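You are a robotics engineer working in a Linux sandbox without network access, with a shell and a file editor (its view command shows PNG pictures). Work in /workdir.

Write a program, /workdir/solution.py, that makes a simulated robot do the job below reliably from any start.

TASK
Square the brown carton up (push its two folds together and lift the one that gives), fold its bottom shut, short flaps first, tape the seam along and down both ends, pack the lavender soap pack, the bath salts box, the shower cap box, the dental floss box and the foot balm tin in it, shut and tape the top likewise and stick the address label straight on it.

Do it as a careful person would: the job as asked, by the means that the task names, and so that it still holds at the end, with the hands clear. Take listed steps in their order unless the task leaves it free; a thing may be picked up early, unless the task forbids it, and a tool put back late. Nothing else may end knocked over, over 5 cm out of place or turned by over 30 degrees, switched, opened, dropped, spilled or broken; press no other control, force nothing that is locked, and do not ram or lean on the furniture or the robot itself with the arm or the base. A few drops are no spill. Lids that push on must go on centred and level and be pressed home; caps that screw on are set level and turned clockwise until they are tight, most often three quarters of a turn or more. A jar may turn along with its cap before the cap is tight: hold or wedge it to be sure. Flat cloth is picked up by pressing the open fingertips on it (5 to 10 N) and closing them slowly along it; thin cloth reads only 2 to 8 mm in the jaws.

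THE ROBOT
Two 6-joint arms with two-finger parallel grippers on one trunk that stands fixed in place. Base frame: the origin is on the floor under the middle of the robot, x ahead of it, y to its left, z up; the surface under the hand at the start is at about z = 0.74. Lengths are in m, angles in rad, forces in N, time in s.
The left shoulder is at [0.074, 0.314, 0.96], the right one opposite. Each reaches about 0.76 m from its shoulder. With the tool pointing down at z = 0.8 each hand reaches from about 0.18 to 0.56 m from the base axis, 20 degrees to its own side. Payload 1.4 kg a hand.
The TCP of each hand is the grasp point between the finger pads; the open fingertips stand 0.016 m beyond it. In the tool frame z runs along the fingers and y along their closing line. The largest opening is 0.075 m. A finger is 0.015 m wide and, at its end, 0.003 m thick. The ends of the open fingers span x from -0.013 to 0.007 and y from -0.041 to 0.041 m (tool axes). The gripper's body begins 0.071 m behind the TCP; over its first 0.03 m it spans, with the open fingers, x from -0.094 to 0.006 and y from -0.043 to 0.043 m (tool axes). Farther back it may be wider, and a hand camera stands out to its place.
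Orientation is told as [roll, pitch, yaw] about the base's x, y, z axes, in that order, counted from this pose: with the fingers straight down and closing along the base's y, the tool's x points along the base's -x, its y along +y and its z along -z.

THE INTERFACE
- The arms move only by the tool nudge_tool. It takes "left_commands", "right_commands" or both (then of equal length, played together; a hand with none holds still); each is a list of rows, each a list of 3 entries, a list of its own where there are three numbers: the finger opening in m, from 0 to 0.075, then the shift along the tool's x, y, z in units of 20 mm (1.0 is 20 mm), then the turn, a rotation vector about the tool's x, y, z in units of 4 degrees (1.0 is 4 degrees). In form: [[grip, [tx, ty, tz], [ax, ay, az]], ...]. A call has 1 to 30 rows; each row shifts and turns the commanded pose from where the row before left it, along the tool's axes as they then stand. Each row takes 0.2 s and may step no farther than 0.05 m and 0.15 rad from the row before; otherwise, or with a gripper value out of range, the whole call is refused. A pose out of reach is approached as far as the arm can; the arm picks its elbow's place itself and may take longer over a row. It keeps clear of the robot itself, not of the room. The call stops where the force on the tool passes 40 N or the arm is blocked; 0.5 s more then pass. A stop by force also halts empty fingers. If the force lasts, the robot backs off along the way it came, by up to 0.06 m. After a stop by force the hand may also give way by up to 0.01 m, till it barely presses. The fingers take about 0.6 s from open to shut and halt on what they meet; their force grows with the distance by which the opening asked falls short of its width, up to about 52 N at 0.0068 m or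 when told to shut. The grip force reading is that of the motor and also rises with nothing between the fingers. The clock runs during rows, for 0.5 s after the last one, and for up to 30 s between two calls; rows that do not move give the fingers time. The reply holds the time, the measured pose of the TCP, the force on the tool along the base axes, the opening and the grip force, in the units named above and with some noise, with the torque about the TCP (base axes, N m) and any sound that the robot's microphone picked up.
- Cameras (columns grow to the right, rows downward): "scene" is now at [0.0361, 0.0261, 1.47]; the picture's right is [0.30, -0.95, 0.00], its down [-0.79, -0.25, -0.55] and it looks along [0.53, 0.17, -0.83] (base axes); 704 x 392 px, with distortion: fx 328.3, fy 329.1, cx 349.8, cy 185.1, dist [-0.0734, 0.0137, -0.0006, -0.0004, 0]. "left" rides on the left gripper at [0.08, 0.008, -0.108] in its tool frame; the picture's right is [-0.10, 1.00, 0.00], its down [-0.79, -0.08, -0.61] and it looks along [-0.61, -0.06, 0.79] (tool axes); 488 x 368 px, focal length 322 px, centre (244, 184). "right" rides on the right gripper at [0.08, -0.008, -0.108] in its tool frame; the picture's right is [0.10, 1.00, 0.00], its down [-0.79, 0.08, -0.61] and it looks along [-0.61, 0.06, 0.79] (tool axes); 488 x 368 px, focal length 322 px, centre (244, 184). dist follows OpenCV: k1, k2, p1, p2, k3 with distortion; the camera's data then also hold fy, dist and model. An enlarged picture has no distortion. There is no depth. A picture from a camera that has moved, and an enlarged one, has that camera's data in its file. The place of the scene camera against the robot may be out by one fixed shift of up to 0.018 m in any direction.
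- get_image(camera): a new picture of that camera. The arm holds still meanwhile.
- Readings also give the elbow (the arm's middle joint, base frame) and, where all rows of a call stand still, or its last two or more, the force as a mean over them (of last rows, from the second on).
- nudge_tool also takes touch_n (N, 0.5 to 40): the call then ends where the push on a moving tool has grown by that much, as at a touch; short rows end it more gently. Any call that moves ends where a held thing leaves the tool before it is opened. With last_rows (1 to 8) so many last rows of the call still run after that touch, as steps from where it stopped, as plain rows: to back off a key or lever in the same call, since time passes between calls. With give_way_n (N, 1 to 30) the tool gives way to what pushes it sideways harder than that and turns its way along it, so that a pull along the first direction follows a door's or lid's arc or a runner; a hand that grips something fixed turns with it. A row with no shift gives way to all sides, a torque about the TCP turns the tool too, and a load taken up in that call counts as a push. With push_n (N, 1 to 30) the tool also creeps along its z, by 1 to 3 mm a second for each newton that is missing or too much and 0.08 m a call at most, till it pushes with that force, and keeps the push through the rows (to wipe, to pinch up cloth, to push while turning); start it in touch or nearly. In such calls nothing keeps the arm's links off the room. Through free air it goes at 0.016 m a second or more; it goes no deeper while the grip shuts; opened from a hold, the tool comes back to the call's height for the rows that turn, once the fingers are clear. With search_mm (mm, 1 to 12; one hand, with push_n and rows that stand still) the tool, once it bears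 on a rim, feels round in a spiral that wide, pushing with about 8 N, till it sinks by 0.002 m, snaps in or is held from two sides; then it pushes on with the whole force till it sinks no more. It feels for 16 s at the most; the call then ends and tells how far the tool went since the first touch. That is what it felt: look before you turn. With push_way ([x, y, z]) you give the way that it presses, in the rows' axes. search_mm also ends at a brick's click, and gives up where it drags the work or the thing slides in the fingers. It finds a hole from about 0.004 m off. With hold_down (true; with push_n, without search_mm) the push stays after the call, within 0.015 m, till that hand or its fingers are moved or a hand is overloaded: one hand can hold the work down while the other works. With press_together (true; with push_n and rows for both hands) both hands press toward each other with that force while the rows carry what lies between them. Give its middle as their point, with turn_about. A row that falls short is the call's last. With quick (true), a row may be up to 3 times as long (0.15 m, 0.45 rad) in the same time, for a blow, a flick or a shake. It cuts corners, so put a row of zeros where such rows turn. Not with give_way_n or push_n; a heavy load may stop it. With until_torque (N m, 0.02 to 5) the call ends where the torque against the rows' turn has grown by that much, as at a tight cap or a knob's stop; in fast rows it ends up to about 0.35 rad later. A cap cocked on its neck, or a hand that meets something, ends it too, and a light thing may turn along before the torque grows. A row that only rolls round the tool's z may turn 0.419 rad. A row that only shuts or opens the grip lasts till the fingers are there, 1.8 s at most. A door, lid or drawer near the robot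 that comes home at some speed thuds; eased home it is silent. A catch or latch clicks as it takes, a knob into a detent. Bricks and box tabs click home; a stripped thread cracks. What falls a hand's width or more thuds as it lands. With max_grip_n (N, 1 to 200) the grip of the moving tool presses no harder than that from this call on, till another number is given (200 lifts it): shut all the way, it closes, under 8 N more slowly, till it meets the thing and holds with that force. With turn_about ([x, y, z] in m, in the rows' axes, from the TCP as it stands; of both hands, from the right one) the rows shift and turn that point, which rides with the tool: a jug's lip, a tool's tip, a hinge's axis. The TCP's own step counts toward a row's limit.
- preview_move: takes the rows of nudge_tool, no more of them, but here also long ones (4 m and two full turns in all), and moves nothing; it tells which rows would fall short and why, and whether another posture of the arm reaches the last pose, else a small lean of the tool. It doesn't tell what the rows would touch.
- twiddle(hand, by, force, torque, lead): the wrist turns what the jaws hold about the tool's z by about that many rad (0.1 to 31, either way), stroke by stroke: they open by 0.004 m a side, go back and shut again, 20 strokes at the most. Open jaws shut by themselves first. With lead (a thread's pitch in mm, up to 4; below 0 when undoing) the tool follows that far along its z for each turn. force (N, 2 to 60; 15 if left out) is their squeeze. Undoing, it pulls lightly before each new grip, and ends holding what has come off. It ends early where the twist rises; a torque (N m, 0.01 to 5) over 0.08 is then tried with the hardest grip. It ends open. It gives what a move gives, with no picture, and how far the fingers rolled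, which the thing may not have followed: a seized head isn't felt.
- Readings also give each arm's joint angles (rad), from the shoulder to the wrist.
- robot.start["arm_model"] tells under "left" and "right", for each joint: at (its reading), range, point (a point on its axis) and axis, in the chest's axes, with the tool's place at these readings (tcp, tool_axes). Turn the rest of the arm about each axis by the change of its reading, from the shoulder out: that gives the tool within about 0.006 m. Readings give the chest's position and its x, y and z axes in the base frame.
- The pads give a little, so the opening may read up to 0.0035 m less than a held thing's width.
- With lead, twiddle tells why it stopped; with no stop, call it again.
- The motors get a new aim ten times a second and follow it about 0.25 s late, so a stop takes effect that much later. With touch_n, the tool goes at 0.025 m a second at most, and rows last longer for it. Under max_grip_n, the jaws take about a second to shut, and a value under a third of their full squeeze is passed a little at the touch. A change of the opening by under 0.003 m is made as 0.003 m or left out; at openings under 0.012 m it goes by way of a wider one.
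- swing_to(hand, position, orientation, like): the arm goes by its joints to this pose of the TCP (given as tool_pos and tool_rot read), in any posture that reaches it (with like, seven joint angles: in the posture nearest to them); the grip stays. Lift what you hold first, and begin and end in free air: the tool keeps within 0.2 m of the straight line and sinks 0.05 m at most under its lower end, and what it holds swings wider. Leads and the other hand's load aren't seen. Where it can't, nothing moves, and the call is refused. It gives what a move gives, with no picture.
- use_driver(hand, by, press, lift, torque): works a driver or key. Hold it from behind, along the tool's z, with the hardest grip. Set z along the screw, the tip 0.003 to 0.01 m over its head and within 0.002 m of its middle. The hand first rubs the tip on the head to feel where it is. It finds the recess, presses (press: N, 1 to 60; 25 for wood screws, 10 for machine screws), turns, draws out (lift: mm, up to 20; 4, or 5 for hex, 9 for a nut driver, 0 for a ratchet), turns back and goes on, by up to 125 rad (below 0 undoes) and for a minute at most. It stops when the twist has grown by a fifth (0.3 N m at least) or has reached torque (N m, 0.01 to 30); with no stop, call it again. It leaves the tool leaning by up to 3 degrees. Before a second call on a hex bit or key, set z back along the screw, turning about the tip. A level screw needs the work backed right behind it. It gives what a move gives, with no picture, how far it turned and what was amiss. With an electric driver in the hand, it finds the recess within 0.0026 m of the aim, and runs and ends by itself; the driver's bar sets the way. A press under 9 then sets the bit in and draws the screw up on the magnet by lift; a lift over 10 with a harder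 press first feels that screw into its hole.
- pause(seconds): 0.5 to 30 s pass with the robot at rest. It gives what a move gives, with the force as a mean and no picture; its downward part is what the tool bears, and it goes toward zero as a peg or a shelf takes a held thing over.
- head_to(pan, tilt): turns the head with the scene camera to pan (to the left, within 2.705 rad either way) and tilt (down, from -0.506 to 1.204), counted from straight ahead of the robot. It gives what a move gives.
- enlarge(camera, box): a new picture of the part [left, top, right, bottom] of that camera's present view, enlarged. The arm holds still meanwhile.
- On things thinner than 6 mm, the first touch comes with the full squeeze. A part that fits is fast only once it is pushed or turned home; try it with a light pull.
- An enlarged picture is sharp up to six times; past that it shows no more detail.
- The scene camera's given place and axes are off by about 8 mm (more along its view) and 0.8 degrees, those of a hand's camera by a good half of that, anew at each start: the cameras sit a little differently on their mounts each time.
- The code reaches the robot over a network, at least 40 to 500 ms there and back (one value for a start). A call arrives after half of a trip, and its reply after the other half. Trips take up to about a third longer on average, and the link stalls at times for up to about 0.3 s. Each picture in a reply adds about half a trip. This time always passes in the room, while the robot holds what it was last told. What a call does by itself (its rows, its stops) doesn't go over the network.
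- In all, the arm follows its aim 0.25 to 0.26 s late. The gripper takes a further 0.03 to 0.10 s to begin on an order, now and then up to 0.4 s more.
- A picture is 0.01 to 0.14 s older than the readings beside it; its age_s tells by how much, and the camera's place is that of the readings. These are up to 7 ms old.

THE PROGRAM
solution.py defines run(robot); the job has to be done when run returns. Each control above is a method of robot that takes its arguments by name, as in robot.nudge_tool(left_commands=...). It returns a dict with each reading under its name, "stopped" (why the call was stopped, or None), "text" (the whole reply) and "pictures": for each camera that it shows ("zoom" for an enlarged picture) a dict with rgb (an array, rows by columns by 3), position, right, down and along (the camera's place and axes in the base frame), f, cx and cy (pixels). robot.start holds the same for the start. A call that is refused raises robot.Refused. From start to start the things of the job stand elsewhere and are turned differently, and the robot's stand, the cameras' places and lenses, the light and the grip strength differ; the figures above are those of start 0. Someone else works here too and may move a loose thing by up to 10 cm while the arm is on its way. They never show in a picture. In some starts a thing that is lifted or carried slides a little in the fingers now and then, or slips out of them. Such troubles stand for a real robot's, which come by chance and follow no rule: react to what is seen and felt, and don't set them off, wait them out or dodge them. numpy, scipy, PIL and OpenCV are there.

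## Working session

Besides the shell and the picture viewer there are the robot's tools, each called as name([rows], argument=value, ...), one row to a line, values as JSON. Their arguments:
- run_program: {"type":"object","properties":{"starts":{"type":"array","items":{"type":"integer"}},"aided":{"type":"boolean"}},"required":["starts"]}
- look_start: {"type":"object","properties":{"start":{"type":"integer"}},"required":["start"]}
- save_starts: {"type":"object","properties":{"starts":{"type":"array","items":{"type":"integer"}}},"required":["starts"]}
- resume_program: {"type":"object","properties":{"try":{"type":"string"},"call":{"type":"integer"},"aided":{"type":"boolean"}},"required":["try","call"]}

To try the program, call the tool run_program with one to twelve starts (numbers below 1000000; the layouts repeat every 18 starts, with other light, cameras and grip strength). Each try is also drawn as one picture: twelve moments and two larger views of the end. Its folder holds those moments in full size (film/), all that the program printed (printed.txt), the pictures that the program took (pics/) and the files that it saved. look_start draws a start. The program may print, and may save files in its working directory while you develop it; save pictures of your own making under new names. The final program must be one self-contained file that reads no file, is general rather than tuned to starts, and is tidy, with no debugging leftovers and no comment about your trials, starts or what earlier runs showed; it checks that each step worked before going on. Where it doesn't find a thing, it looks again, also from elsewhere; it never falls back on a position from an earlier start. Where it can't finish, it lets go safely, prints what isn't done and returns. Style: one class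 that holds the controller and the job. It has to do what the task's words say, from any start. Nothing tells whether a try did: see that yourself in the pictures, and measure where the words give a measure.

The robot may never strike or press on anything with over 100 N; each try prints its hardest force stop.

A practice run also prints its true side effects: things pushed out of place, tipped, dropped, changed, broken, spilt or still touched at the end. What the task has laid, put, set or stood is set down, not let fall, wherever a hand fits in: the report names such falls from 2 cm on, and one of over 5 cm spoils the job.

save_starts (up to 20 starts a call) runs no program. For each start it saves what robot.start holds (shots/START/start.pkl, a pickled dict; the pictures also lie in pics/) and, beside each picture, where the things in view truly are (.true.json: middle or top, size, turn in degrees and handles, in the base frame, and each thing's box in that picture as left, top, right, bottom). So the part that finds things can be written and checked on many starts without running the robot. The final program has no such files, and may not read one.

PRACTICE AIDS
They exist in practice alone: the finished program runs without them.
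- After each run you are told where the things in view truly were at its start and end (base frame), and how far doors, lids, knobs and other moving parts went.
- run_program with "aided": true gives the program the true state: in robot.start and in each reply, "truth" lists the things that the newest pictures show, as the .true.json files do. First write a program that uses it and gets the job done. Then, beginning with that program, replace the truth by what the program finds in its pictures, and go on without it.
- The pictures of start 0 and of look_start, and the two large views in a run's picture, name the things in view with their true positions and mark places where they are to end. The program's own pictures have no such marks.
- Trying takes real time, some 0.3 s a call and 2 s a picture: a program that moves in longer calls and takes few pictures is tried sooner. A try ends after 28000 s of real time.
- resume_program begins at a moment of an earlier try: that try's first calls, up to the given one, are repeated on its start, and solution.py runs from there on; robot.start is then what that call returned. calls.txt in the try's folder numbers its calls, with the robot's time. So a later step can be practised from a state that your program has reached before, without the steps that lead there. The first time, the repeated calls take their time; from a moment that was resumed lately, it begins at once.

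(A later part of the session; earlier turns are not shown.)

```bash
cd /workdir && cat src/b_motion.py src/c_vision.py
```

```text
class Packer:
    """Controls the two arms and does the packing job."""

    def __init__(self, robot):
        self.robot = robot
        self.state = dict(robot.start)
        self.random = np.random.default_rng(0)
        self.room = {'robot': [block((-.2, -.41, .855), (.15, .41, .895)), block((-.1, -.05, .89), (.05, .05, 1.55))],
                     'table': [block((-1, -2, 0), (2, 2, TABLE))]}
        self.opening = {hand: self.state[hand + '_grip_width'] for hand in HANDS}
        self.held, self.load = dict.fromkeys(HANDS), dict.fromkeys(HANDS)
        self.errors = {'scene': np.zeros(6), 'left': np.zeros(12), 'right': np.zeros(12)}
        self.mounts = {hand: inv(self.read_pose(hand)) @ camera_pose(self.state['pictures'][hand]) for hand in HANDS}
        self.aim, self.command, self.lead = {}, {}, {hand: np.zeros(6) for hand in HANDS}
        for hand in HANDS:
            self.restart(hand)

    # ---------------------------------------------------------------- arm control

    def read_pose(self, hand):
        axes = Rotation.from_euler('xyz', self.state[hand + '_tool_rot']).as_matrix() @ DOWN
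        return pose(self.state[hand + '_tool_pos'], axes)

    def joint_error(self, hand):
        """How far the links truly stand from what the motors read: fixed offsets and the first joint's play."""
        return self.errors[hand][:6] - vec(0.6 * self.lead[hand][0], 0, 0, 0, 0, 0)

    def joints(self, hand):
        return inverse(hand, self.read_pose(hand))[0] + self.joint_error(hand)

    def tool(self, hand):
        return forward(hand, self.joints(hand))

    def tip(self, hand):
        return apply(self.tool(hand), Z * TIP)

    def aimed(self, hand):
        return forward(hand, self.aim[hand])

    def force(self, hand, point=Z * TIP):
        """The force on a point of the tool, from how far each joint is bent away from its command."""
        q = inverse(hand, self.read_pose(hand))[0]
        points, axes, tcp, R = chain(hand, q)
        bent = q - inverse(hand, self.command[hand])[0] + self.lead[hand] + bend_for(hand, q, self.load[hand])
        levers = np.cross(axes, tcp + R @ point - points) / (STIFFNESS * FRICTION_LEAD)[:, None]
        return np.linalg.lstsq(levers, bent / FRICTION_LEAD, rcond=None)[0]

    def restart(self, hand):
        """Takes the measured pose as the commanded one, as the robot does after a stop."""
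        self.command[hand] = self.read_pose(hand)
        self.aim[hand], self.lead[hand] = self.joints(hand), np.zeros(6)

    def rows_for(self, hand, steps):
        """Rows for steps of (joint angles, opening, force to push with), with friction and load fed forward."""
        rows = []
        for q, opening, push in steps:
            change = q - self.aim[hand]
            self.lead[hand] = np.clip(self.lead[hand] + 6 * change, -FRICTION_LEAD, FRICTION_LEAD)
            bend = bend_for(hand, q, push) + bend_for(hand, q, self.load[hand])
            motors = q - self.joint_error(hand) + self.lead[hand] + bend
            goal = forward(hand, np.clip(motors, Q_MIN + 0.01, Q_MAX - 0.01))
            parts = []
            for T in line(self.command[hand], goal, 0.049, 0.148):
                step = inv(self.command[hand]) @ T
                parts.append([float(opening), (step[:3, 3] / 0.02).tolist(),
                              (rotvec(step[:3, :3]) / (4 * DEG)).tolist()])
                self.command[hand] = T
            rows.append(parts)
            self.aim[hand], self.opening[hand] = q, opening
        return rows

    def play(self, steps, **options):
        """Plays joint steps for one hand or both together. Tells whether it went through without a stop."""
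        count = max(map(len, steps.values()))
        parts = {hand: self.rows_for(hand, s + s[-1:] * (count - len(s))) for hand, s in steps.items()}
        self.dcheck()
        rows = {hand: [] for hand in steps}
        for k in range(count):
            longest = max(len(parts[hand][k]) for hand in steps)
            for hand in steps:
                part = parts[hand][k]
                rows[hand] += part + [[part[-1][0], [0, 0, 0], [0, 0, 0]]] * (longest - len(part))
        for first in range(0, max(map(len, rows.values())), 30):
            commands = {hand + '_commands': r[first:first + 30] for hand, r in rows.items()}
            self.state.update(self.robot.nudge_tool(**commands, **options))
            if self.state['stopped']:
                for hand in HANDS:
                    self.restart(hand)
                return False
        return True

    def steps(self, hand, poses, opening=None, push=None):
        q, margin = inverse(hand, np.array(poses))
        if margin.min() < -0.15:
            raise Trouble(f'the {hand} hand cannot reach that far')
        pushes = push if np.ndim(push) == 2 else [push] * len(q)
        return [(one, self.opening[hand] if opening is None else opening, push) for one, push in zip(q, pushes)]

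    def follow(self, hand, poses, opening=None, push=None, **options):
        return self.play({hand: self.steps(hand, poses, opening, push)}, **options)

    def grip(self, hand, opening, **options):
        self.follow(hand, [self.aimed(hand)] * 2, opening, **options)

    def move(self, hand, goal, step=0.02, opening=None, push=None, **options):
        """Moves one hand in a straight line."""
        return self.follow(hand, line(self.aimed(hand), goal, step), opening, push, **options)

    # ---------------------------------------------------------------- way finding

    def clearance(self, hand, q, ignore=(), opening=None, other=True, more=(), held=None):
        """Least distance of the arm at joint angles (..., 6) from the room, from more blocks and from the other arm."""
        centres, radii = arm_balls(hand, q, self.opening[hand] if opening is None else opening,
                                   self.held[hand] if held is None else held)
        centres, least = centres.astype(np.float32), np.full(centres.shape[:-2], 1.0)
        if 'tips' in ignore:
            centres, radii = np.delete(centres, FINGERTIPS, -2), np.delete(radii, FINGERTIPS)
        for name, blocks in {**self.room, 'more': more}.items():
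            first = 4 if name == 'robot' else 0
            for obstacle in () if name in ignore else blocks:
                least = np.minimum(least, (block_distance(obstacle, centres[..., first:, :]) - radii[first:]).min(-1))
        least = np.minimum(least, ball_gap(centres[..., 14:, :], radii[14:], centres[..., :8, :], radii[:8]) + 0.01)
        if other is not False:
            mate = OTHER[hand]
            theirs = arm_balls(mate, self.aim[mate] if other is True else other, self.opening[mate], self.held[mate])
            least = np.minimum(least, ball_gap(centres, radii, *theirs) - 0.01)
        return least

    def rate(self, hand, ways, ignore=('tips',), push=None, **options):
        """How much room each of some ways (..., poses, 4, 4) leaves: to obstacles, and to joint limits (a tenth)."""
        q, margin = inverse(hand, ways)
        room = np.minimum(margin / 10, self.clearance(hand, q, ignore, **options))
        if push is not None:
            q = q + bend_for(hand, q, push)
            limits = np.minimum(q - Q_MIN, Q_MAX - q).min(-1) / 10
            options.update(more=(), held=np.empty((0, 4)))
            room = np.minimum(np.minimum(room, limits), self.clearance(hand, q, set(self.room) - {'robot'}, **options))
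        return room.min(-1)

    def free_space(self, points, ignore=()):
        """How far points (..., poses, n, 3) stay from the things on the table."""
        return np.min([block_distance(obstacle, points).min((-1, -2)) for name, blocks in self.room.items()
                       for obstacle in blocks if name != 'table' and name not in ignore], 0)

    def search(self, rating, ranges, enough=-np.inf):
        """The numbers within their ranges that rate best, and that rate. It tries anew while that is not enough.

        Clouds of random trials move toward their best members and shrink; the worse half is dropped now and then.
        """
        low, high = np.array(ranges, float).T
        best, best_rate = None, -np.inf

        def rated(trials):
            nonlocal best, best_rate
            numbers = low + trials.reshape(-1, len(low)) * (high - low)
            rates = rating(*numbers.T[..., None])
            if rates.max() > best_rate:
                best, best_rate = numbers[rates.argmax()], rates.max()
            return rates.reshape(trials.shape[:-1])

        for _ in range(3):
            trials = self.random.random((3, 192, len(low)))
            middles = np.vstack(trials)[np.argsort(-np.concatenate([rated(part) for part in trials]))[:12], None]
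            spreads = np.full(middles.shape, 0.18)
            for k in range(6 + len(low)):
                size = 192 // len(middles)
                trials = np.clip(middles + spreads * self.random.normal(size=(len(middles), size, len(low))), 0, 1)
                rates = rated(trials)
                elite = np.take_along_axis(trials, np.argsort(-rates)[:, :size // 5, None], 1)
                weights = np.log((size // 5 + 0.5) / np.arange(1, size // 5 + 1))[None]
                weights /= weights.sum()
                spreads = np.sqrt(0.6 * spreads ** 2 + 0.4 * weights @ (elite - middles) ** 2)
                middles = weights @ elite
                if (k + 1) % (2 + len(low) // 6) == 0:
                    kept = np.argsort(-rates.max(1))[:max(len(middles) // 2, 1)]
                    middles, spreads = middles[kept], spreads[kept]
            if best_rate >= enough:
                break
        return best, best_rate

    def plan(self, hand, goal, ignore=(), gap=0.025):
        """A way through joint space that keeps clear of everything (two trees grown toward each other)."""
        start = self.aim[hand]
        ends = np.array([start, goal])
        end_gaps = np.minimum(self.clearance(hand, ends, ignore), gap) - 0.002
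        weights = vec(1, 1, 0.8, 0.5, 0.4, 0.3)

        def free(a, b):
            count = int(np.abs((b - a) * weights).max() / 0.02) + 2
            q = np.linspace(a, b, count)
            away = np.abs((q[:, None] - ends) * weights).max(-1)
            needed = np.minimum((end_gaps + 0.08 * away).min(-1), gap)
            return all((self.clearance(hand, q[i::3], ignore) >= needed[i::3]).all() for i in range(min(3, count)))

        if free(start, goal):
            return [start, goal]
        trees = [([start], [None]), ([goal], [None])]
        low = np.maximum(ends.min(0) - 0.9, Q_MIN + vec(.1, .1, .5, .1, .1, .1))
        high = np.minimum(ends.max(0) + 0.9, Q_MAX - 0.1)

        def nearest(tree, q):
            return int(np.linalg.norm((np.array(tree[0]) - q) * weights, axis=1).argmin())

        def branch(tree, i):
            return [] if i is None else branch(tree, tree[1][i]) + [tree[0][i]]

        for attempt in range(3000):
            tree, mate = trees[attempt % 2], trees[1 - attempt % 2]
            wish = self.random.uniform(low, high)
            i = nearest(tree, wish)
            reach = wish - tree[0][i]
            new = tree[0][i] + reach * min(1, self.random.uniform(0.05, 0.4) / np.linalg.norm(reach * weights))
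            if not free(tree[0][i], new):
                continue
            tree[0].append(new)
            tree[1].append(i)
            j = nearest(mate, new)
            if free(new, mate[0][j]):
                way = branch(tree, len(tree[0]) - 1) + branch(mate, j)[::-1]
                way = way[::-1] if attempt % 2 else way
                for _ in range(25):
                    if len(way) > 2:
                        a, b = sorted(self.random.choice(len(way) - 1, 2, replace=False))
                        p, q = (way[k] + (way[k + 1] - way[k]) * self.random.random() for k in (a, b))
                        if free(p, q):
                            way = way[:a + 1] + [p, q] + way[b + 1:]
                return way
        raise Trouble(f'there is no free way for the {hand} arm')

    def travel(self, hand, goal, opening=None, ignore=(), pace=1.0):
        """Takes the hand to a pose through free air."""
        q, margin = inverse(hand, goal)
        if margin < 0:
            raise Trouble(f'the {hand} hand cannot reach that far')
        opening = self.opening[hand] if opening is None else opening
        self.opening[hand] = max(opening, self.opening[hand])
        self.room['carton'] = self.panels()
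        way = self.plan(hand, q, ignore)
        del self.room['carton']
        fine = np.vstack([np.linspace(a, b, 40) for a, b in zip(way, way[1:])])
        _, _, tcp, R = chain(hand, fine)
        rows = np.r_[0, np.cumsum(np.maximum(np.linalg.norm(np.diff(tcp, axis=0), axis=1) / 0.04,
                                             np.linalg.norm(np.diff(R, axis=0), axis=(1, 2)) / 0.18))] / pace
        marks = rows[-1] - np.r_[np.linspace(rows[-1], 1, int(rows[-1]) + 1)[1:], 0.4, 0.1, 0]
        path = np.column_stack([np.interp(marks, rows, column) for column in fine.T])
        if not self.play({hand: [(one, opening, None) for one in path]}):
            raise Trouble(f'the {hand} arm met something on its way')

    # ---------------------------------------------------------------- pictures

    def camera_of(self, picture, errors=None):
        """Where a picture's camera truly was, given the errors of the joints and of the mounts."""
        errors, hand = self.errors if errors is None else errors, picture['hand']
        if hand is None:
            T = picture['given']
            return pose(T[:3, 3] + errors['scene'][:3], from_rotvec(errors['scene'][3:]) @ T[:3, :3])
        mount = pose(errors[hand][6:9], from_rotvec(errors[hand][9:]))
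        return forward(hand, picture['joints'] + errors[hand][:6]) @ picture['given'] @ mount

    def prepare(self, raw, hand):
        picture = {key: raw[key] for key in ('f', 'cx', 'cy')}
        rgb = raw['rgb'].astype(np.float32)
        picture.update(rgb=rgb, hand=hand, given=camera_pose(raw), card=card_map(rgb), warm=rgb[..., 0] - rgb[..., 2])
        if hand:
            picture['joints'] = self.joints(hand) - self.errors[hand][:6]
            picture['given'] = inv(self.read_pose(hand)) @ picture['given']
        picture['pose'] = self.camera_of(picture)
        clear = np.pad(np.ones(np.array(rgb.shape[:2]) - 2, np.float32), 1)
        ring = np.column_stack([np.cos(np.arange(12) * np.pi / 6), np.sin(np.arange(12) * np.pi / 6)])
        for arm in HANDS:
            centres, radii = arm_balls(arm, self.joints(arm), self.state[arm + '_grip_width'], self.held[arm])
            seen = apply(inv(picture['pose']), centres)
            sizes = (radii + (0.005 if arm == hand else 0.009)) * np.linalg.norm(seen, axis=1) / seen[:, 2] ** 2
            discs = project(picture, centres)[:, None] + picture['f'] * sizes[:, None, None] * ring
            groups = [range(0, 4), range(4, 10), range(10, 14), range(14, 17), range(17, 20)] * (arm != hand)
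            groups += [range(20, 28), range(28, 41), range(41, 54)] + [[i] for i in range(54, len(radii))]
            for group in groups:
                group = [i for i in group if seen[i, 2] > max(radii[i], 0.45 * np.linalg.norm(seen[i]))]
                if group:
                    hull = cv2.convexHull(np.clip(discs[group].reshape(-1, 2), -9999, 9999).astype(np.int32))
                    cv2.fillConvexPoly(clear, hull, 0)
        picture['clear'] = clear
        return picture

    def hand_picture(self, hand):
        self.state.update(self.robot.get_image(camera=hand))
        return self.prepare(self.state['pictures'][hand], hand)

    def point_head(self, point):
        way = point - vec(0.03, 0, 1.47)
        self.state.update(self.robot.head_to(pan=float(np.arctan2(way[1], way[0])),
                                             tilt=float(min(1.2, np.arctan2(-way[2], np.hypot(*way[:2]))))))
        raw = self.robot.get_image(camera='scene')['pictures']['scene']
        self.overview = self.prepare(raw, None)

    def scene_picture(self, point=None, radius=0.25):
        """An undistorted picture of the scene camera: all of it, or what lies round a point."""
        size = vec(*self.overview['rgb'].shape[1::-1])
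        middle, half = size / 2, size / 2
        if point is not None:
            distance = np.linalg.norm(point - self.overview['pose'][:3, 3])
            half = np.minimum(self.overview['f'] * radius / distance * vec(1.3, 1), half)
            middle = np.clip(project(self.overview, point), half, size - half)
        box = [int(v) for v in np.r_[middle - half, middle + half]]
        self.state.update(self.robot.enlarge(camera='scene', box=box))
        return self.prepare(self.state['pictures']['zoom'], None)

    def fit_outline(self, pictures, model, x, spread, reaches=(16, 10, 6, 3, 3), cameras=None):
        """Fits x so that the outline of the blocks model(x) lies on the edges of card in the pictures.

        spread is the expected error of x. Gives x and, for each picture, the share of the outline that was found.
        """
        guess, spread = np.array(x, float), np.array(spread, float)
        scaled, shares = np.zeros(len(guess)), [0] * len(pictures)

        def views(x):
            return [{**p, 'pose': cameras(p, x)} for p in pictures] if cameras else pictures

        for reach in reaches:
            x = guess + scaled * spread
            blocks, found = model(x), []
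            for k, picture in enumerate(views(x)):
                numbers, points, normals, pixels = outline(picture, blocks)
                offsets, good = find_edges(picture, pixels, normals, reach)
                visible = sample(picture['clear'], pixels[:, None] + normals[:, None] * vec(-4, 4)[:, None]).min(1)
                shares[k] = (good & (np.abs(offsets) < 2)).sum() / max((visible > 0.99).sum(), 20)
                found.append([a[good] for a in (numbers, points, normals, pixels + normals * offsets[:, None])])
            width = max(1.0, reach / 4)

            def residuals(scaled):
                x = guess + scaled * spread
                frames, parts = np.array([T for T, _ in model(x)]), [scaled]
                for picture, (numbers, points, normals, targets) in zip(views(x), found):
                    world = np.einsum('nij,nj->ni', frames[numbers, :3, :3], points) + frames[numbers, :3, 3]
                    miss = ((project(picture, world) - targets) * normals).sum(1) / width
                    parts.append(0.4 * np.sign(miss) * np.sqrt(np.log1p(miss ** 2)))
                return np.concatenate(parts)

            scaled = least_squares(residuals, scaled, max_nfev=8, diff_step=None).x
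        return guess + scaled * spread, shares

    def survey(self, pictures, shift=(0.01, 0.01, 0), turn=(0, 0, 4), shear=0, flaps=0, reaches=(20, 12, 6, 3, 3)):
        """Corrects the carton's place, turn (base axes), shear and flaps, each known to within the given spread."""
        spread = np.r_[shift, turn, shear, (np.zeros((2, 4)) + flaps).ravel()]
        free, known = spread > 0, np.r_[np.zeros(6), self.shear, self.flaps.ravel()]

        def state(x):
            full = known.copy()
            full[free] = x
            frame = pose(place(self.carton) + full[:3], from_rotvec(full[3:6] * DEG) @ self.carton[:3, :3])
            return frame, full[6], full[7:].reshape(2, 4)

        def model(x):
            frame, *shape = state(x)
            return placed(frame, carton_panels(*shape))

        x, shares = self.fit_outline(pictures, model, known[free], spread[free], reaches)
        self.carton, self.shear, self.flaps = state(x)
        print('!survey', r1(place(self.carton)), r1([yaw_of(self.carton), self.shear], 1), r1(self.flaps, 1), r1(shares, 100),'front',r1(place(self.carton@wall_frame(self.shear,0)@moved(0,-CARD/2,0))))
        return min(shares)

    # ---------------------------------------------------------------- calibration

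    def looking(self, hand, point, azimuth, tilt, spin, distance):
        """The tool pose from which the hand's camera sees a point above the fingers, looking in a given way."""
        camera = pose(point) @ leaning(azimuth, tilt, spin) @ moved(0, 0, TIP - distance) @ spun(X, -14)
        return camera @ inv(self.mounts[hand])

    def viewpoints(self, hand, point, count):
        """Well spread joint angles from which the hand's camera sees a point above the fingers."""
        draw = self.random.uniform((-130, 0, 0, 0.34), (130, 50, 360, 0.44), (600, 4)).T
        q, margin = inverse(hand, self.looking(hand, point, *draw))
        q = q[margin > 0.15]
        q = q[self.clearance(hand, q) > 0.05]
        chosen = [self.aim[hand]]
        while len(chosen) <= min(count, len(q)):
            chosen.append(q[np.linalg.norm((q[:, None] - chosen) * vec(2, 2, 2, 1, 1, 0.6), axis=2).min(1).argmax()])
        return sorted(chosen[1:], key=lambda one: one[5])

    def calibrate(self):
        """Finds the errors of the joints and of the cameras from pictures of the flat carton."""
        middle = place(self.carton)
        panels, pictures = carton_panels(FLAT), [self.scene_picture(middle, 0.24)]
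        for hand in HANDS:
            for q in self.viewpoints(hand, middle, 6):
                self.travel(hand, forward(hand, q))
                pictures.append(self.hand_picture(hand))
            self.park(hand)

        def errors(x):
            return {'scene': x[3:9], 'left': x[9:21], 'right': x[21:33]}

        def model(x):
            return placed(lying(*x[:3]), panels)

        arm = [0.015] * 3 + [0.025] * 3 + [0.004] * 3 + [0.008] * 3
        start = np.r_[self.carton[:2, 3], yaw_of(self.carton), np.zeros(30)]
        x, shares = self.fit_outline(pictures, model, start, [0.02, 0.02, 2.3] + [0.01] * 3 + [0.012] * 3 + arm * 2,
                                     (34, 24, 14, 8, 4, 3), lambda p, x: self.camera_of(p, errors(x)))
        self.carton, self.errors = lying(*x[:3]), errors(x)
        self.overview['pose'] = self.camera_of(self.overview)
        for hand in HANDS:
            self.aim[hand] = self.aim[hand] + self.errors[hand][:6]
        return shares

    def park(self, *hands):
        for hand in hands:
            rest = moved(0.25, 0.42 * SIDE[hand], 1.0) @ leaning(25 * SIDE[hand], 5)
            if np.linalg.norm(place(self.aimed(hand)) - place(rest)) > 0.02:
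                self.travel(hand, rest)

    def look_over(self, shear=0, flaps=0):
        """Takes both arms out of the view and finds the standing carton anew."""
        self.park(*HANDS)
        share = self.survey([self.scene_picture(place(self.carton), 0.24)], (0.012, 0.012, 0), (0, 0, 5), shear,
                            [np.zeros(4) + flaps, np.zeros(4)], (30, 20, 12, 6, 3, 3))
        self.rep('seen',0)
        if share < 0.6:
            raise Trouble('the carton is not where it should be')
```

```bash
cd /workdir && cat src/d_square.py src/e_fold.py
```

```text
    # ---------------------------------------------------------------- squaring the carton up

    def panels(self):
        return placed(self.carton, carton_panels(self.shear, self.flaps))

    def under_hinge(self):
        """The table under the middle of the flat carton's back flap's hinge: y away from its edge, z up."""
        middle = place(self.carton @ flap_frame(FLAT, BACK, 0))
        return flat_pose(*middle[:2], yaw_of(self.carton))

    def raise_flap(self):
        """Pinches the back flap between a fingertip at its hinge and one at its edge, and bends it up."""
        frame = self.under_hinge()

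        def contact(side, opening):
            return vec(0.003, -np.sign(side) * opening / 2, TIP)

        def pinch(along, side, skew, roll, opening=0.071):
            rolled = frame @ moved(0, 0, 0.008) @ spun(-X, roll) @ moved(along, -0.0052, 0.0036 - 0.04 * along)
            tool = spun(X, 7) @ leaning(90 + 90 * np.sign(side), skew)
            return rolled @ tool @ pose(Z * TIP - contact(side, opening))

        def rating(along, side, skew, roll):
            room = self.rate('right', pinch(along, side, skew, roll * vec(0, 0.5, 1)), push=-20 * Z, opening=OPEN)
            return np.minimum(room, 0.006) * 1e4 + roll[:, 0] - 0.1 * np.abs(skew[:, 0] - 15)

        (along, side, skew, roll), rate = self.search(rating, [(-0.01, 0.055), (-1, 1), (0, 30), (25, 60)])
        print('!pinch', r1([along]), r1([side, skew, roll, rate], 1))
        start, press = pinch(along, side, skew, 0, OPEN), np.r_[-20 * Z, contact(side, 0.071)]
        self.travel('right', raised(start, 0.025), OPEN)
        self.follow('right', raised(start, vec(0.018, 0.011, 0.006, 0.003, 0.001, 0)))
        self.move('right', start, push=np.r_[-20 * Z, contact(side, OPEN)])
        self.move('right', pinch(along, side, skew, 0), opening=0.064, push=press, max_grip_n=12)
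        self.play({'right': [step for angle in np.r_[np.linspace(3, roll, int(roll / 3)), [roll] * 10] for step in
                             self.steps('right', [pinch(along, side, skew, angle)],
                                        push=np.r_[press, -frame[:3, 0] * angle / 150])]})
        self.rep('roll',0)
        self.move('right', self.aimed('right'), opening=OPEN, max_grip_n=200)
        self.move('right', raised(pinch(along, side, skew, 0.6 * roll, OPEN), 0.035))
        self.flaps[UPPER, BACK] = -0.55 * (roll - 9)
        self.survey([self.scene_picture(place(self.carton), 0.24)])

    def scoop(self, along, side, skew, lean):
        """The tool at the raised back flap for a given opening, and the depth to which it takes the flap."""
        rest = -self.flaps[UPPER, BACK] * DEG
        edge = vec(-FLAP * np.cos(rest) - 0.002, 0.0087 + FLAP * np.sin(rest))
        lowest = 0.0105 + 0.008 * np.abs(np.sin(skew * DEG))
        depth = np.minimum((edge[1] - lowest) / np.cos(lean * DEG), 0.03)
        frame = self.under_hinge() @ moved(-along, *edge) @ spun(X, lean)

        def tool(opening, short=0.0, above=0.0):
            return frame @ moved(0, opening / 2 - short, above - depth) @ leaning(90 + 90 * np.sign(side), skew)

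        return tool, depth

    def holds(self, values, grips):
        """The carton's frame and the hands' poses for values of (x, y, yaw, tilt, lift, shear, front, back flap)."""
        carton, shear = standing(*values[:5]), values[5]
        return carton, {hand: carton @ flap_frame(shear, wall, values[6 + wall // 2]) @ grips[hand]
                        for hand, wall in (('left', FRONT), ('right', BACK))}

    def plan_squaring(self):
        """Chooses the two grips and the way of the carton from lying flat to standing, bent well past square."""
        lying_at = [*place(self.carton)[:2], yaw_of(self.carton), 0, 0, FLAT, 0]

        def layout(along, side, skew, lean, left_along, left_side, left_skew, x, y, yaw, tilt, gap, turn, more, splay):
            tool, depth = self.scoop(along, side, skew, lean)
            grips = {'right': flap_grip(along, depth, -side, skew),
                     'left': flap_grip(left_along, 0.026, left_side, left_skew)}
            last = yaw + turn + more
            keys = [lying_at + [lean - 90], [x, y, yaw, tilt, 0, FLAT, 0, -gap],
                    [x, y, yaw + turn, 90, 0.015, 50, -splay, -splay],
                    [*self.bench[:2], last, 90, 0.015, OVERBEND, -splay, -splay],
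                    [*self.bench[:2], last + wrap(self.bench[2] - last, 180), 90, 0.01, 90, -splay, -splay]]
            return tool, grips, keys

        def rating(*choice):
            tool, grips, keys = layout(*choice)
            values = glide(keys, (3, 2, 2, 2))
            carton, poses = self.holds(values, grips)
            flaps = placed(carton, carton_panels(values[5], [[values[6], 0, values[7], 0], [0] * 4])[4:8])
            shared = [(T[:, 2:], half) for T, half in flaps]
            right = inverse('right', poses['right'][:, 2:])[0]
            return np.min([
                self.rate('right', tool(0.05, 0.009, vec(0, 0.045)), opening=0.05, other=False),
                self.rate('right', poses['right'], (), opening=0, other=False, more=flaps[:2] + flaps[3:]),
                self.rate('left', poses['left'][:, 2:], (), opening=0, other=right, more=shared[1:]),
                self.rate('left', poses['left'][:, 2:3] @ moved(0, 0, vec(0, -0.05)), (), opening=0.045, more=[(T[:, :1], half) for T, half in shared[1:]],
                          other=right[:, :1]),
                self.free_space(carton_points(carton, values[5])) - 0.01], 0)

        self.opening['right'] = 0
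        x, y = place(self.carton)[:2]
        least_lean = max(20, 57 + self.flaps[UPPER, BACK])
        choice, rate = self.search(rating, [(-0.085, -0.02), (-1, 1), (-30, 30), (least_lean, 60),
                                            (0.045, 0.09), (-1, 1), (-25, 25), (0.3, 0.5), (y - 0.12, y + 0.12),
                                            (-150, -40), (40, 80), (35, 60), (-70, 20), (-110, 0), (0, 20)], 0.008)
        self.opening['right'] = OPEN
        print('!plan', r1(choice[[0, 4, 7, 8]]), r1(choice[[1, 5]] > 0, 1), r1(choice[[2, 3, 6, 9, 10, 11, 12, 13, 14]], 1), r1([rate]))
        return layout(*choice)

    def shear_now(self, grips):
        """The shear that follows from where the two hands hold the front and the back flap."""
        front, back = (self.tool(hand) @ inv(grips[hand]) for hand in HANDS)
        across, along = place(back) - place(front), unit(front[:3, 0] - back[:3, 0])
        return np.arctan2(np.linalg.norm(np.cross(across, along)), across @ along) / DEG

    def carry(self, values, grips, effort=0.0):
        """Both hands carry the carton through values (see holds) and shear it with an effort in N."""
        carton, poses = self.holds(values, grips)
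        way = (carton @ spun(Z, values[5]))[:, :3, 1] * np.reshape(effort, (-1, 1))
        steps = {hand: [self.steps(hand, [T], push=np.r_[-SIDE[hand] * force + 0.5 * Z, 0, 0, FLAP - 0.01])[0]
                        for T, force in zip(poses[hand], way)] for hand in HANDS}
        self.carton = carton[-1]
        return self.play(steps)

    def grip_seen(self, hand, wall):
        """How a hand holds an upper flap, by the carton's surveyed pose."""
        T = inv(self.carton @ flap_frame(self.shear, wall, self.flaps[UPPER, wall])) @ self.tool(hand)
        side, (along, _, height) = np.sign(T[0, 0]), apply(T, Z * TIP)
        skew = np.arctan2(-side * T[0, 2], -T[2, 2]) / DEG
        print('!grip', hand, r1([along, _, FLAP - height]), r1([side, skew], 1))
        return flap_grip(along, FLAP - height, side, skew)

    def square_up(self):
        self.raise_flap()
        self.rep('up',0)
        tool, grips, keys = self.plan_squaring()
        self.travel('right', tool(0.05, 0.009, 0.045), 0.05)
        self.follow('right', tool(0.05, *glide([(0.009, 0.045), (0.009, 0), (0, 0)], (6, 3))))
        self.play({'right': [self.steps('right', [tool(opening)], opening)[0] for opening in (0.042, 0.034, 0.026)]})
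        self.move('right', tool(0.018), opening=0)
        self.move('right', self.holds(glide([keys[0]] * 2, [1]), grips)[1]['right'][0], 0.008)
        self.rep('shut',0)
        carton, poses = self.holds(glide(keys[:2], [16]), grips)
        self.follow('right', poses['right'], push=np.r_[0.5 * Z, 0, 0, 0.06])
        self.carton = carton[-1]
        self.flaps[UPPER, BACK] = keys[1][7]
        self.travel('left', poses['left'][-1] @ moved(0, 0, -0.065), 0.045)
        self.survey([self.scene_picture(place(self.carton), 0.24), self.hand_picture('left')], (0.01,) * 3, (4, 4, 3),
                    0, [[0, 0, 5, 0], [0] * 4], (30, 20, 12, 6, 3, 3))
        self.rep('tilt',0)
        grips['right'] = self.grip_seen('right', BACK)
        goal = self.carton @ flap_frame(FLAT, FRONT, 0) @ grips['left']
        self.follow('left', goal @ moved(0, 0, np.linspace(-0.045, 0, 7)))
        self.grip('left', 0)
        self.rep('both',0)
        self.carry(glide(keys[1:3], [12]), grips, np.linspace(1, 2.5, 12))
        self.carry(glide(keys[2:4], [16]), grips, np.linspace(2.5, 4.5, 16))
        self.robot.pause(seconds=10)
        self.rep(round(self.shear_now(grips)))
        down = list(keys[4])
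        down[4] = -0.004
        self.carry(glide(keys[3:] + [down], (14, 3)), grips, np.r_[np.linspace(4, 0, 8), [0] * 9])
        self.rep(round(self.shear_now(grips)),0)
        self.play({hand: self.steps(hand, joined(*[self.aimed(hand)] * 3), 0.04) for hand in HANDS})
        self.play({hand: self.steps(hand, self.aimed(hand) @ moved(0, 0, np.linspace(-0.01, -0.05, 5))) for hand in HANDS})
        self.carton, self.shear = standing(*down[:3]), 90.0
        self.flaps[UPPER] = (-5, 0, -28, 0)
        self.survey([self.scene_picture(place(self.carton), 0.24)], (0.012, 0.012, 0), (0, 0, 6), 8,
                    [[6, 0, 8, 0], [0] * 4], (30, 20, 12, 6, 3, 3))
        self.rep('stands',0)

    # ---------------------------------------------------------------- folding the flaps

    def facing_walls(self, first):
        """Two opposite walls, each for the hand on whose side it lies."""
        return dict(zip(HANDS, sorted((first, first + 2),
                                      key=lambda wall: -(self.carton @ wall_frame(self.shear, wall))[1, 3])))

    def folding_rate(self, carton, *tilts):
        panels = carton_panels(90.0)
        around, angles = placed(carton, panels[:5] + panels[6:7]), vec(0, 0, 45, 90, 120, 145)
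        ways = {hand: raised(folder(carton, hand, angles, *tilts[2 * i:2 * i + 2], 0.025 * np.eye(6)[0])[1], 0.03 * np.eye(6)[0])
                for i, hand in enumerate(HANDS)}
        room = np.minimum(self.rate('left', ways['left'], opening=FOLD_OPENING, other=inverse('right', ways['right'])[0],
                                    more=around),
                          self.rate('right', ways['right'], opening=FOLD_OPENING, other=False, more=around))
        return np.minimum(room, 0.012) + 0.004 * np.abs(carton[..., 1, 0]).ravel() - 0.004

    def fold_short_flaps(self, peak):
        """Both hands push the short flaps in together, far past level, and hold them till the creases set."""
        choice = self.arrange(self.folding_rate, FOLDING_RANGES, 0.008)
        tilts = dict(zip(HANDS, choice.reshape(2, 2)))
        now, effort = dict.fromkeys(HANDS, 0.0), dict.fromkeys(HANDS, FOLD_FORCE)

        def at(hand, angle, gap=0.0):
            return folder(self.carton, hand, angle, *tilts[hand], gap)

        def sweep(angles, sizes):
            steps = {}
            for hand in HANDS:
                flaps, poses = at(hand, angles[hand])
                steps[hand] = self.steps(hand, poses, push=flaps[:, :3, 1] * sizes[hand][:, None])
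            if not self.play(steps):
                raise Trouble('the short flaps jammed')

        for hand in HANDS:
            self.travel(hand, raised(at(hand, 0.0, 0.025)[1], 0.03), FOLD_OPENING)
        self.play({hand: self.steps(hand, raised(at(hand, 0.0, vec(0.025, 0.02, 0.014, 0.008, 0.002))[1],
                                                 vec(0.015, 0, 0, 0, 0))) for hand in HANDS})
        for _ in range(10):
            angles = {hand: np.linspace(now[hand], min(now[hand] + 28, min(now.values()) + 45, peak), 6)[1:]
                      for hand in HANDS}
            sweep(angles, {hand: effort[hand] * np.clip(angles[hand] / 25, 0, 1) for hand in HANDS})
            for hand in HANDS:
                _, inward, up = apply(inv(at(hand, 0.0)[0]) @ self.tool(hand), (-0.003, 0, 0.01))
                now[hand] = min(wrap(np.arctan2(inward, up) / DEG - 82) + 90, peak)
                felt = -self.force(hand) @ at(hand, now[hand])[0][:3, 1]
                effort[hand] = np.clip(felt, 0.7 * FOLD_FORCE, 1.6 * FOLD_FORCE)
            self.rep(str(r1(list(now.values()),1)),.2*(_ in(0,2)))
            if min(now.values()) > peak - 5:
                break
        self.robot.pause(seconds=8)
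        self.rep('held',.2)
        rest = 0.68 * peak - 9
        sweep(dict.fromkeys(HANDS, np.linspace(peak, rest - 12, 10)),
              dict.fromkeys(HANDS, FOLD_FORCE * np.linspace(0.6, -0.3, 10).clip(0)))
        self.play({hand: self.steps(hand, raised(at(hand, rest - 12)[1], vec(0.02, 0.04, 0.06))) for hand in HANDS})
        self.flaps[UPPER, 1::2], self.shear = rest, 90.0
        self.look_over(2, (6, 0, 6, 0))

    def crease(self, wall):
        """Grips a long flap and bends it in, pressing the carton onto the table."""
        rest = self.flaps[UPPER, wall]
        others = [panel for i, panel in enumerate(carton_panels(self.shear, self.flaps)[:8]) if i != 4 + wall]

        def way(carton, along, side, skew, angle, shares):
            return carton @ flap_frame(self.shear, wall, rest + (angle - rest) * shares) @ flap_grip(along, GRIP_DEPTH, side, skew)

        def hand_rate(hand, carton, *choice):
            poses = way(carton, *choice, np.linspace(0, 1, 4))
            room = np.minimum(self.rate(hand, poses, (), -8 * Z, opening=0.004, other=False, more=placed(carton, others)),
                              self.rate(hand, poses[:, :3] @ moved(0, 0, -0.048), (), opening=0.036, other=False))
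            return np.minimum(room, 0.006) + 3e-4 * (choice[3][:, 0] - 78) - 1e-5 * np.abs(choice[2][:, 0])

        def rating(carton, *choice):
            return np.maximum(*(hand_rate(hand, carton, *choice) for hand in HANDS))

        choice = self.arrange(rating, [(-0.085, 0.085), (-1, 1), (-70, 70), (60, 78)], 0.003)
        hand = max(HANDS, key=lambda hand: hand_rate(hand, self.carton, *choice[:, None, None]))
        along, side, skew, angle = choice
        self.take_flap(hand, way(self.carton, *choice, 0.0))
        hinge = apply(inv(flap_grip(along, GRIP_DEPTH, side, skew)), (along, 0, 0))
        axis = (self.carton @ wall_frame(self.shear, wall))[:3, 0]

        def pushes(presses, torques):
            return np.array([np.r_[-press * Z, hinge, -torque * axis] for press, torque in zip(presses, torques)])

        shares = np.linspace(0, 1, 16)
        self.follow(hand, way(self.carton, *choice, shares), push=pushes([8] * 16, np.minimum(2 * shares, 0.4)))
        self.robot.pause(seconds=6)
        self.rep('bent',.2)
        self.flaps[UPPER, wall], easing = 0.68 * angle - 9, np.linspace(0.7, 0, 8)
        shares = np.linspace(1, (self.flaps[UPPER, wall] - rest) / (angle - rest), 8)
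        self.follow(hand, way(self.carton, *choice, shares), push=pushes(8 * easing, 0.4 * easing))
        self.leave_flap(hand)
        self.look_over(0, (6, 0, 6, 0))
```

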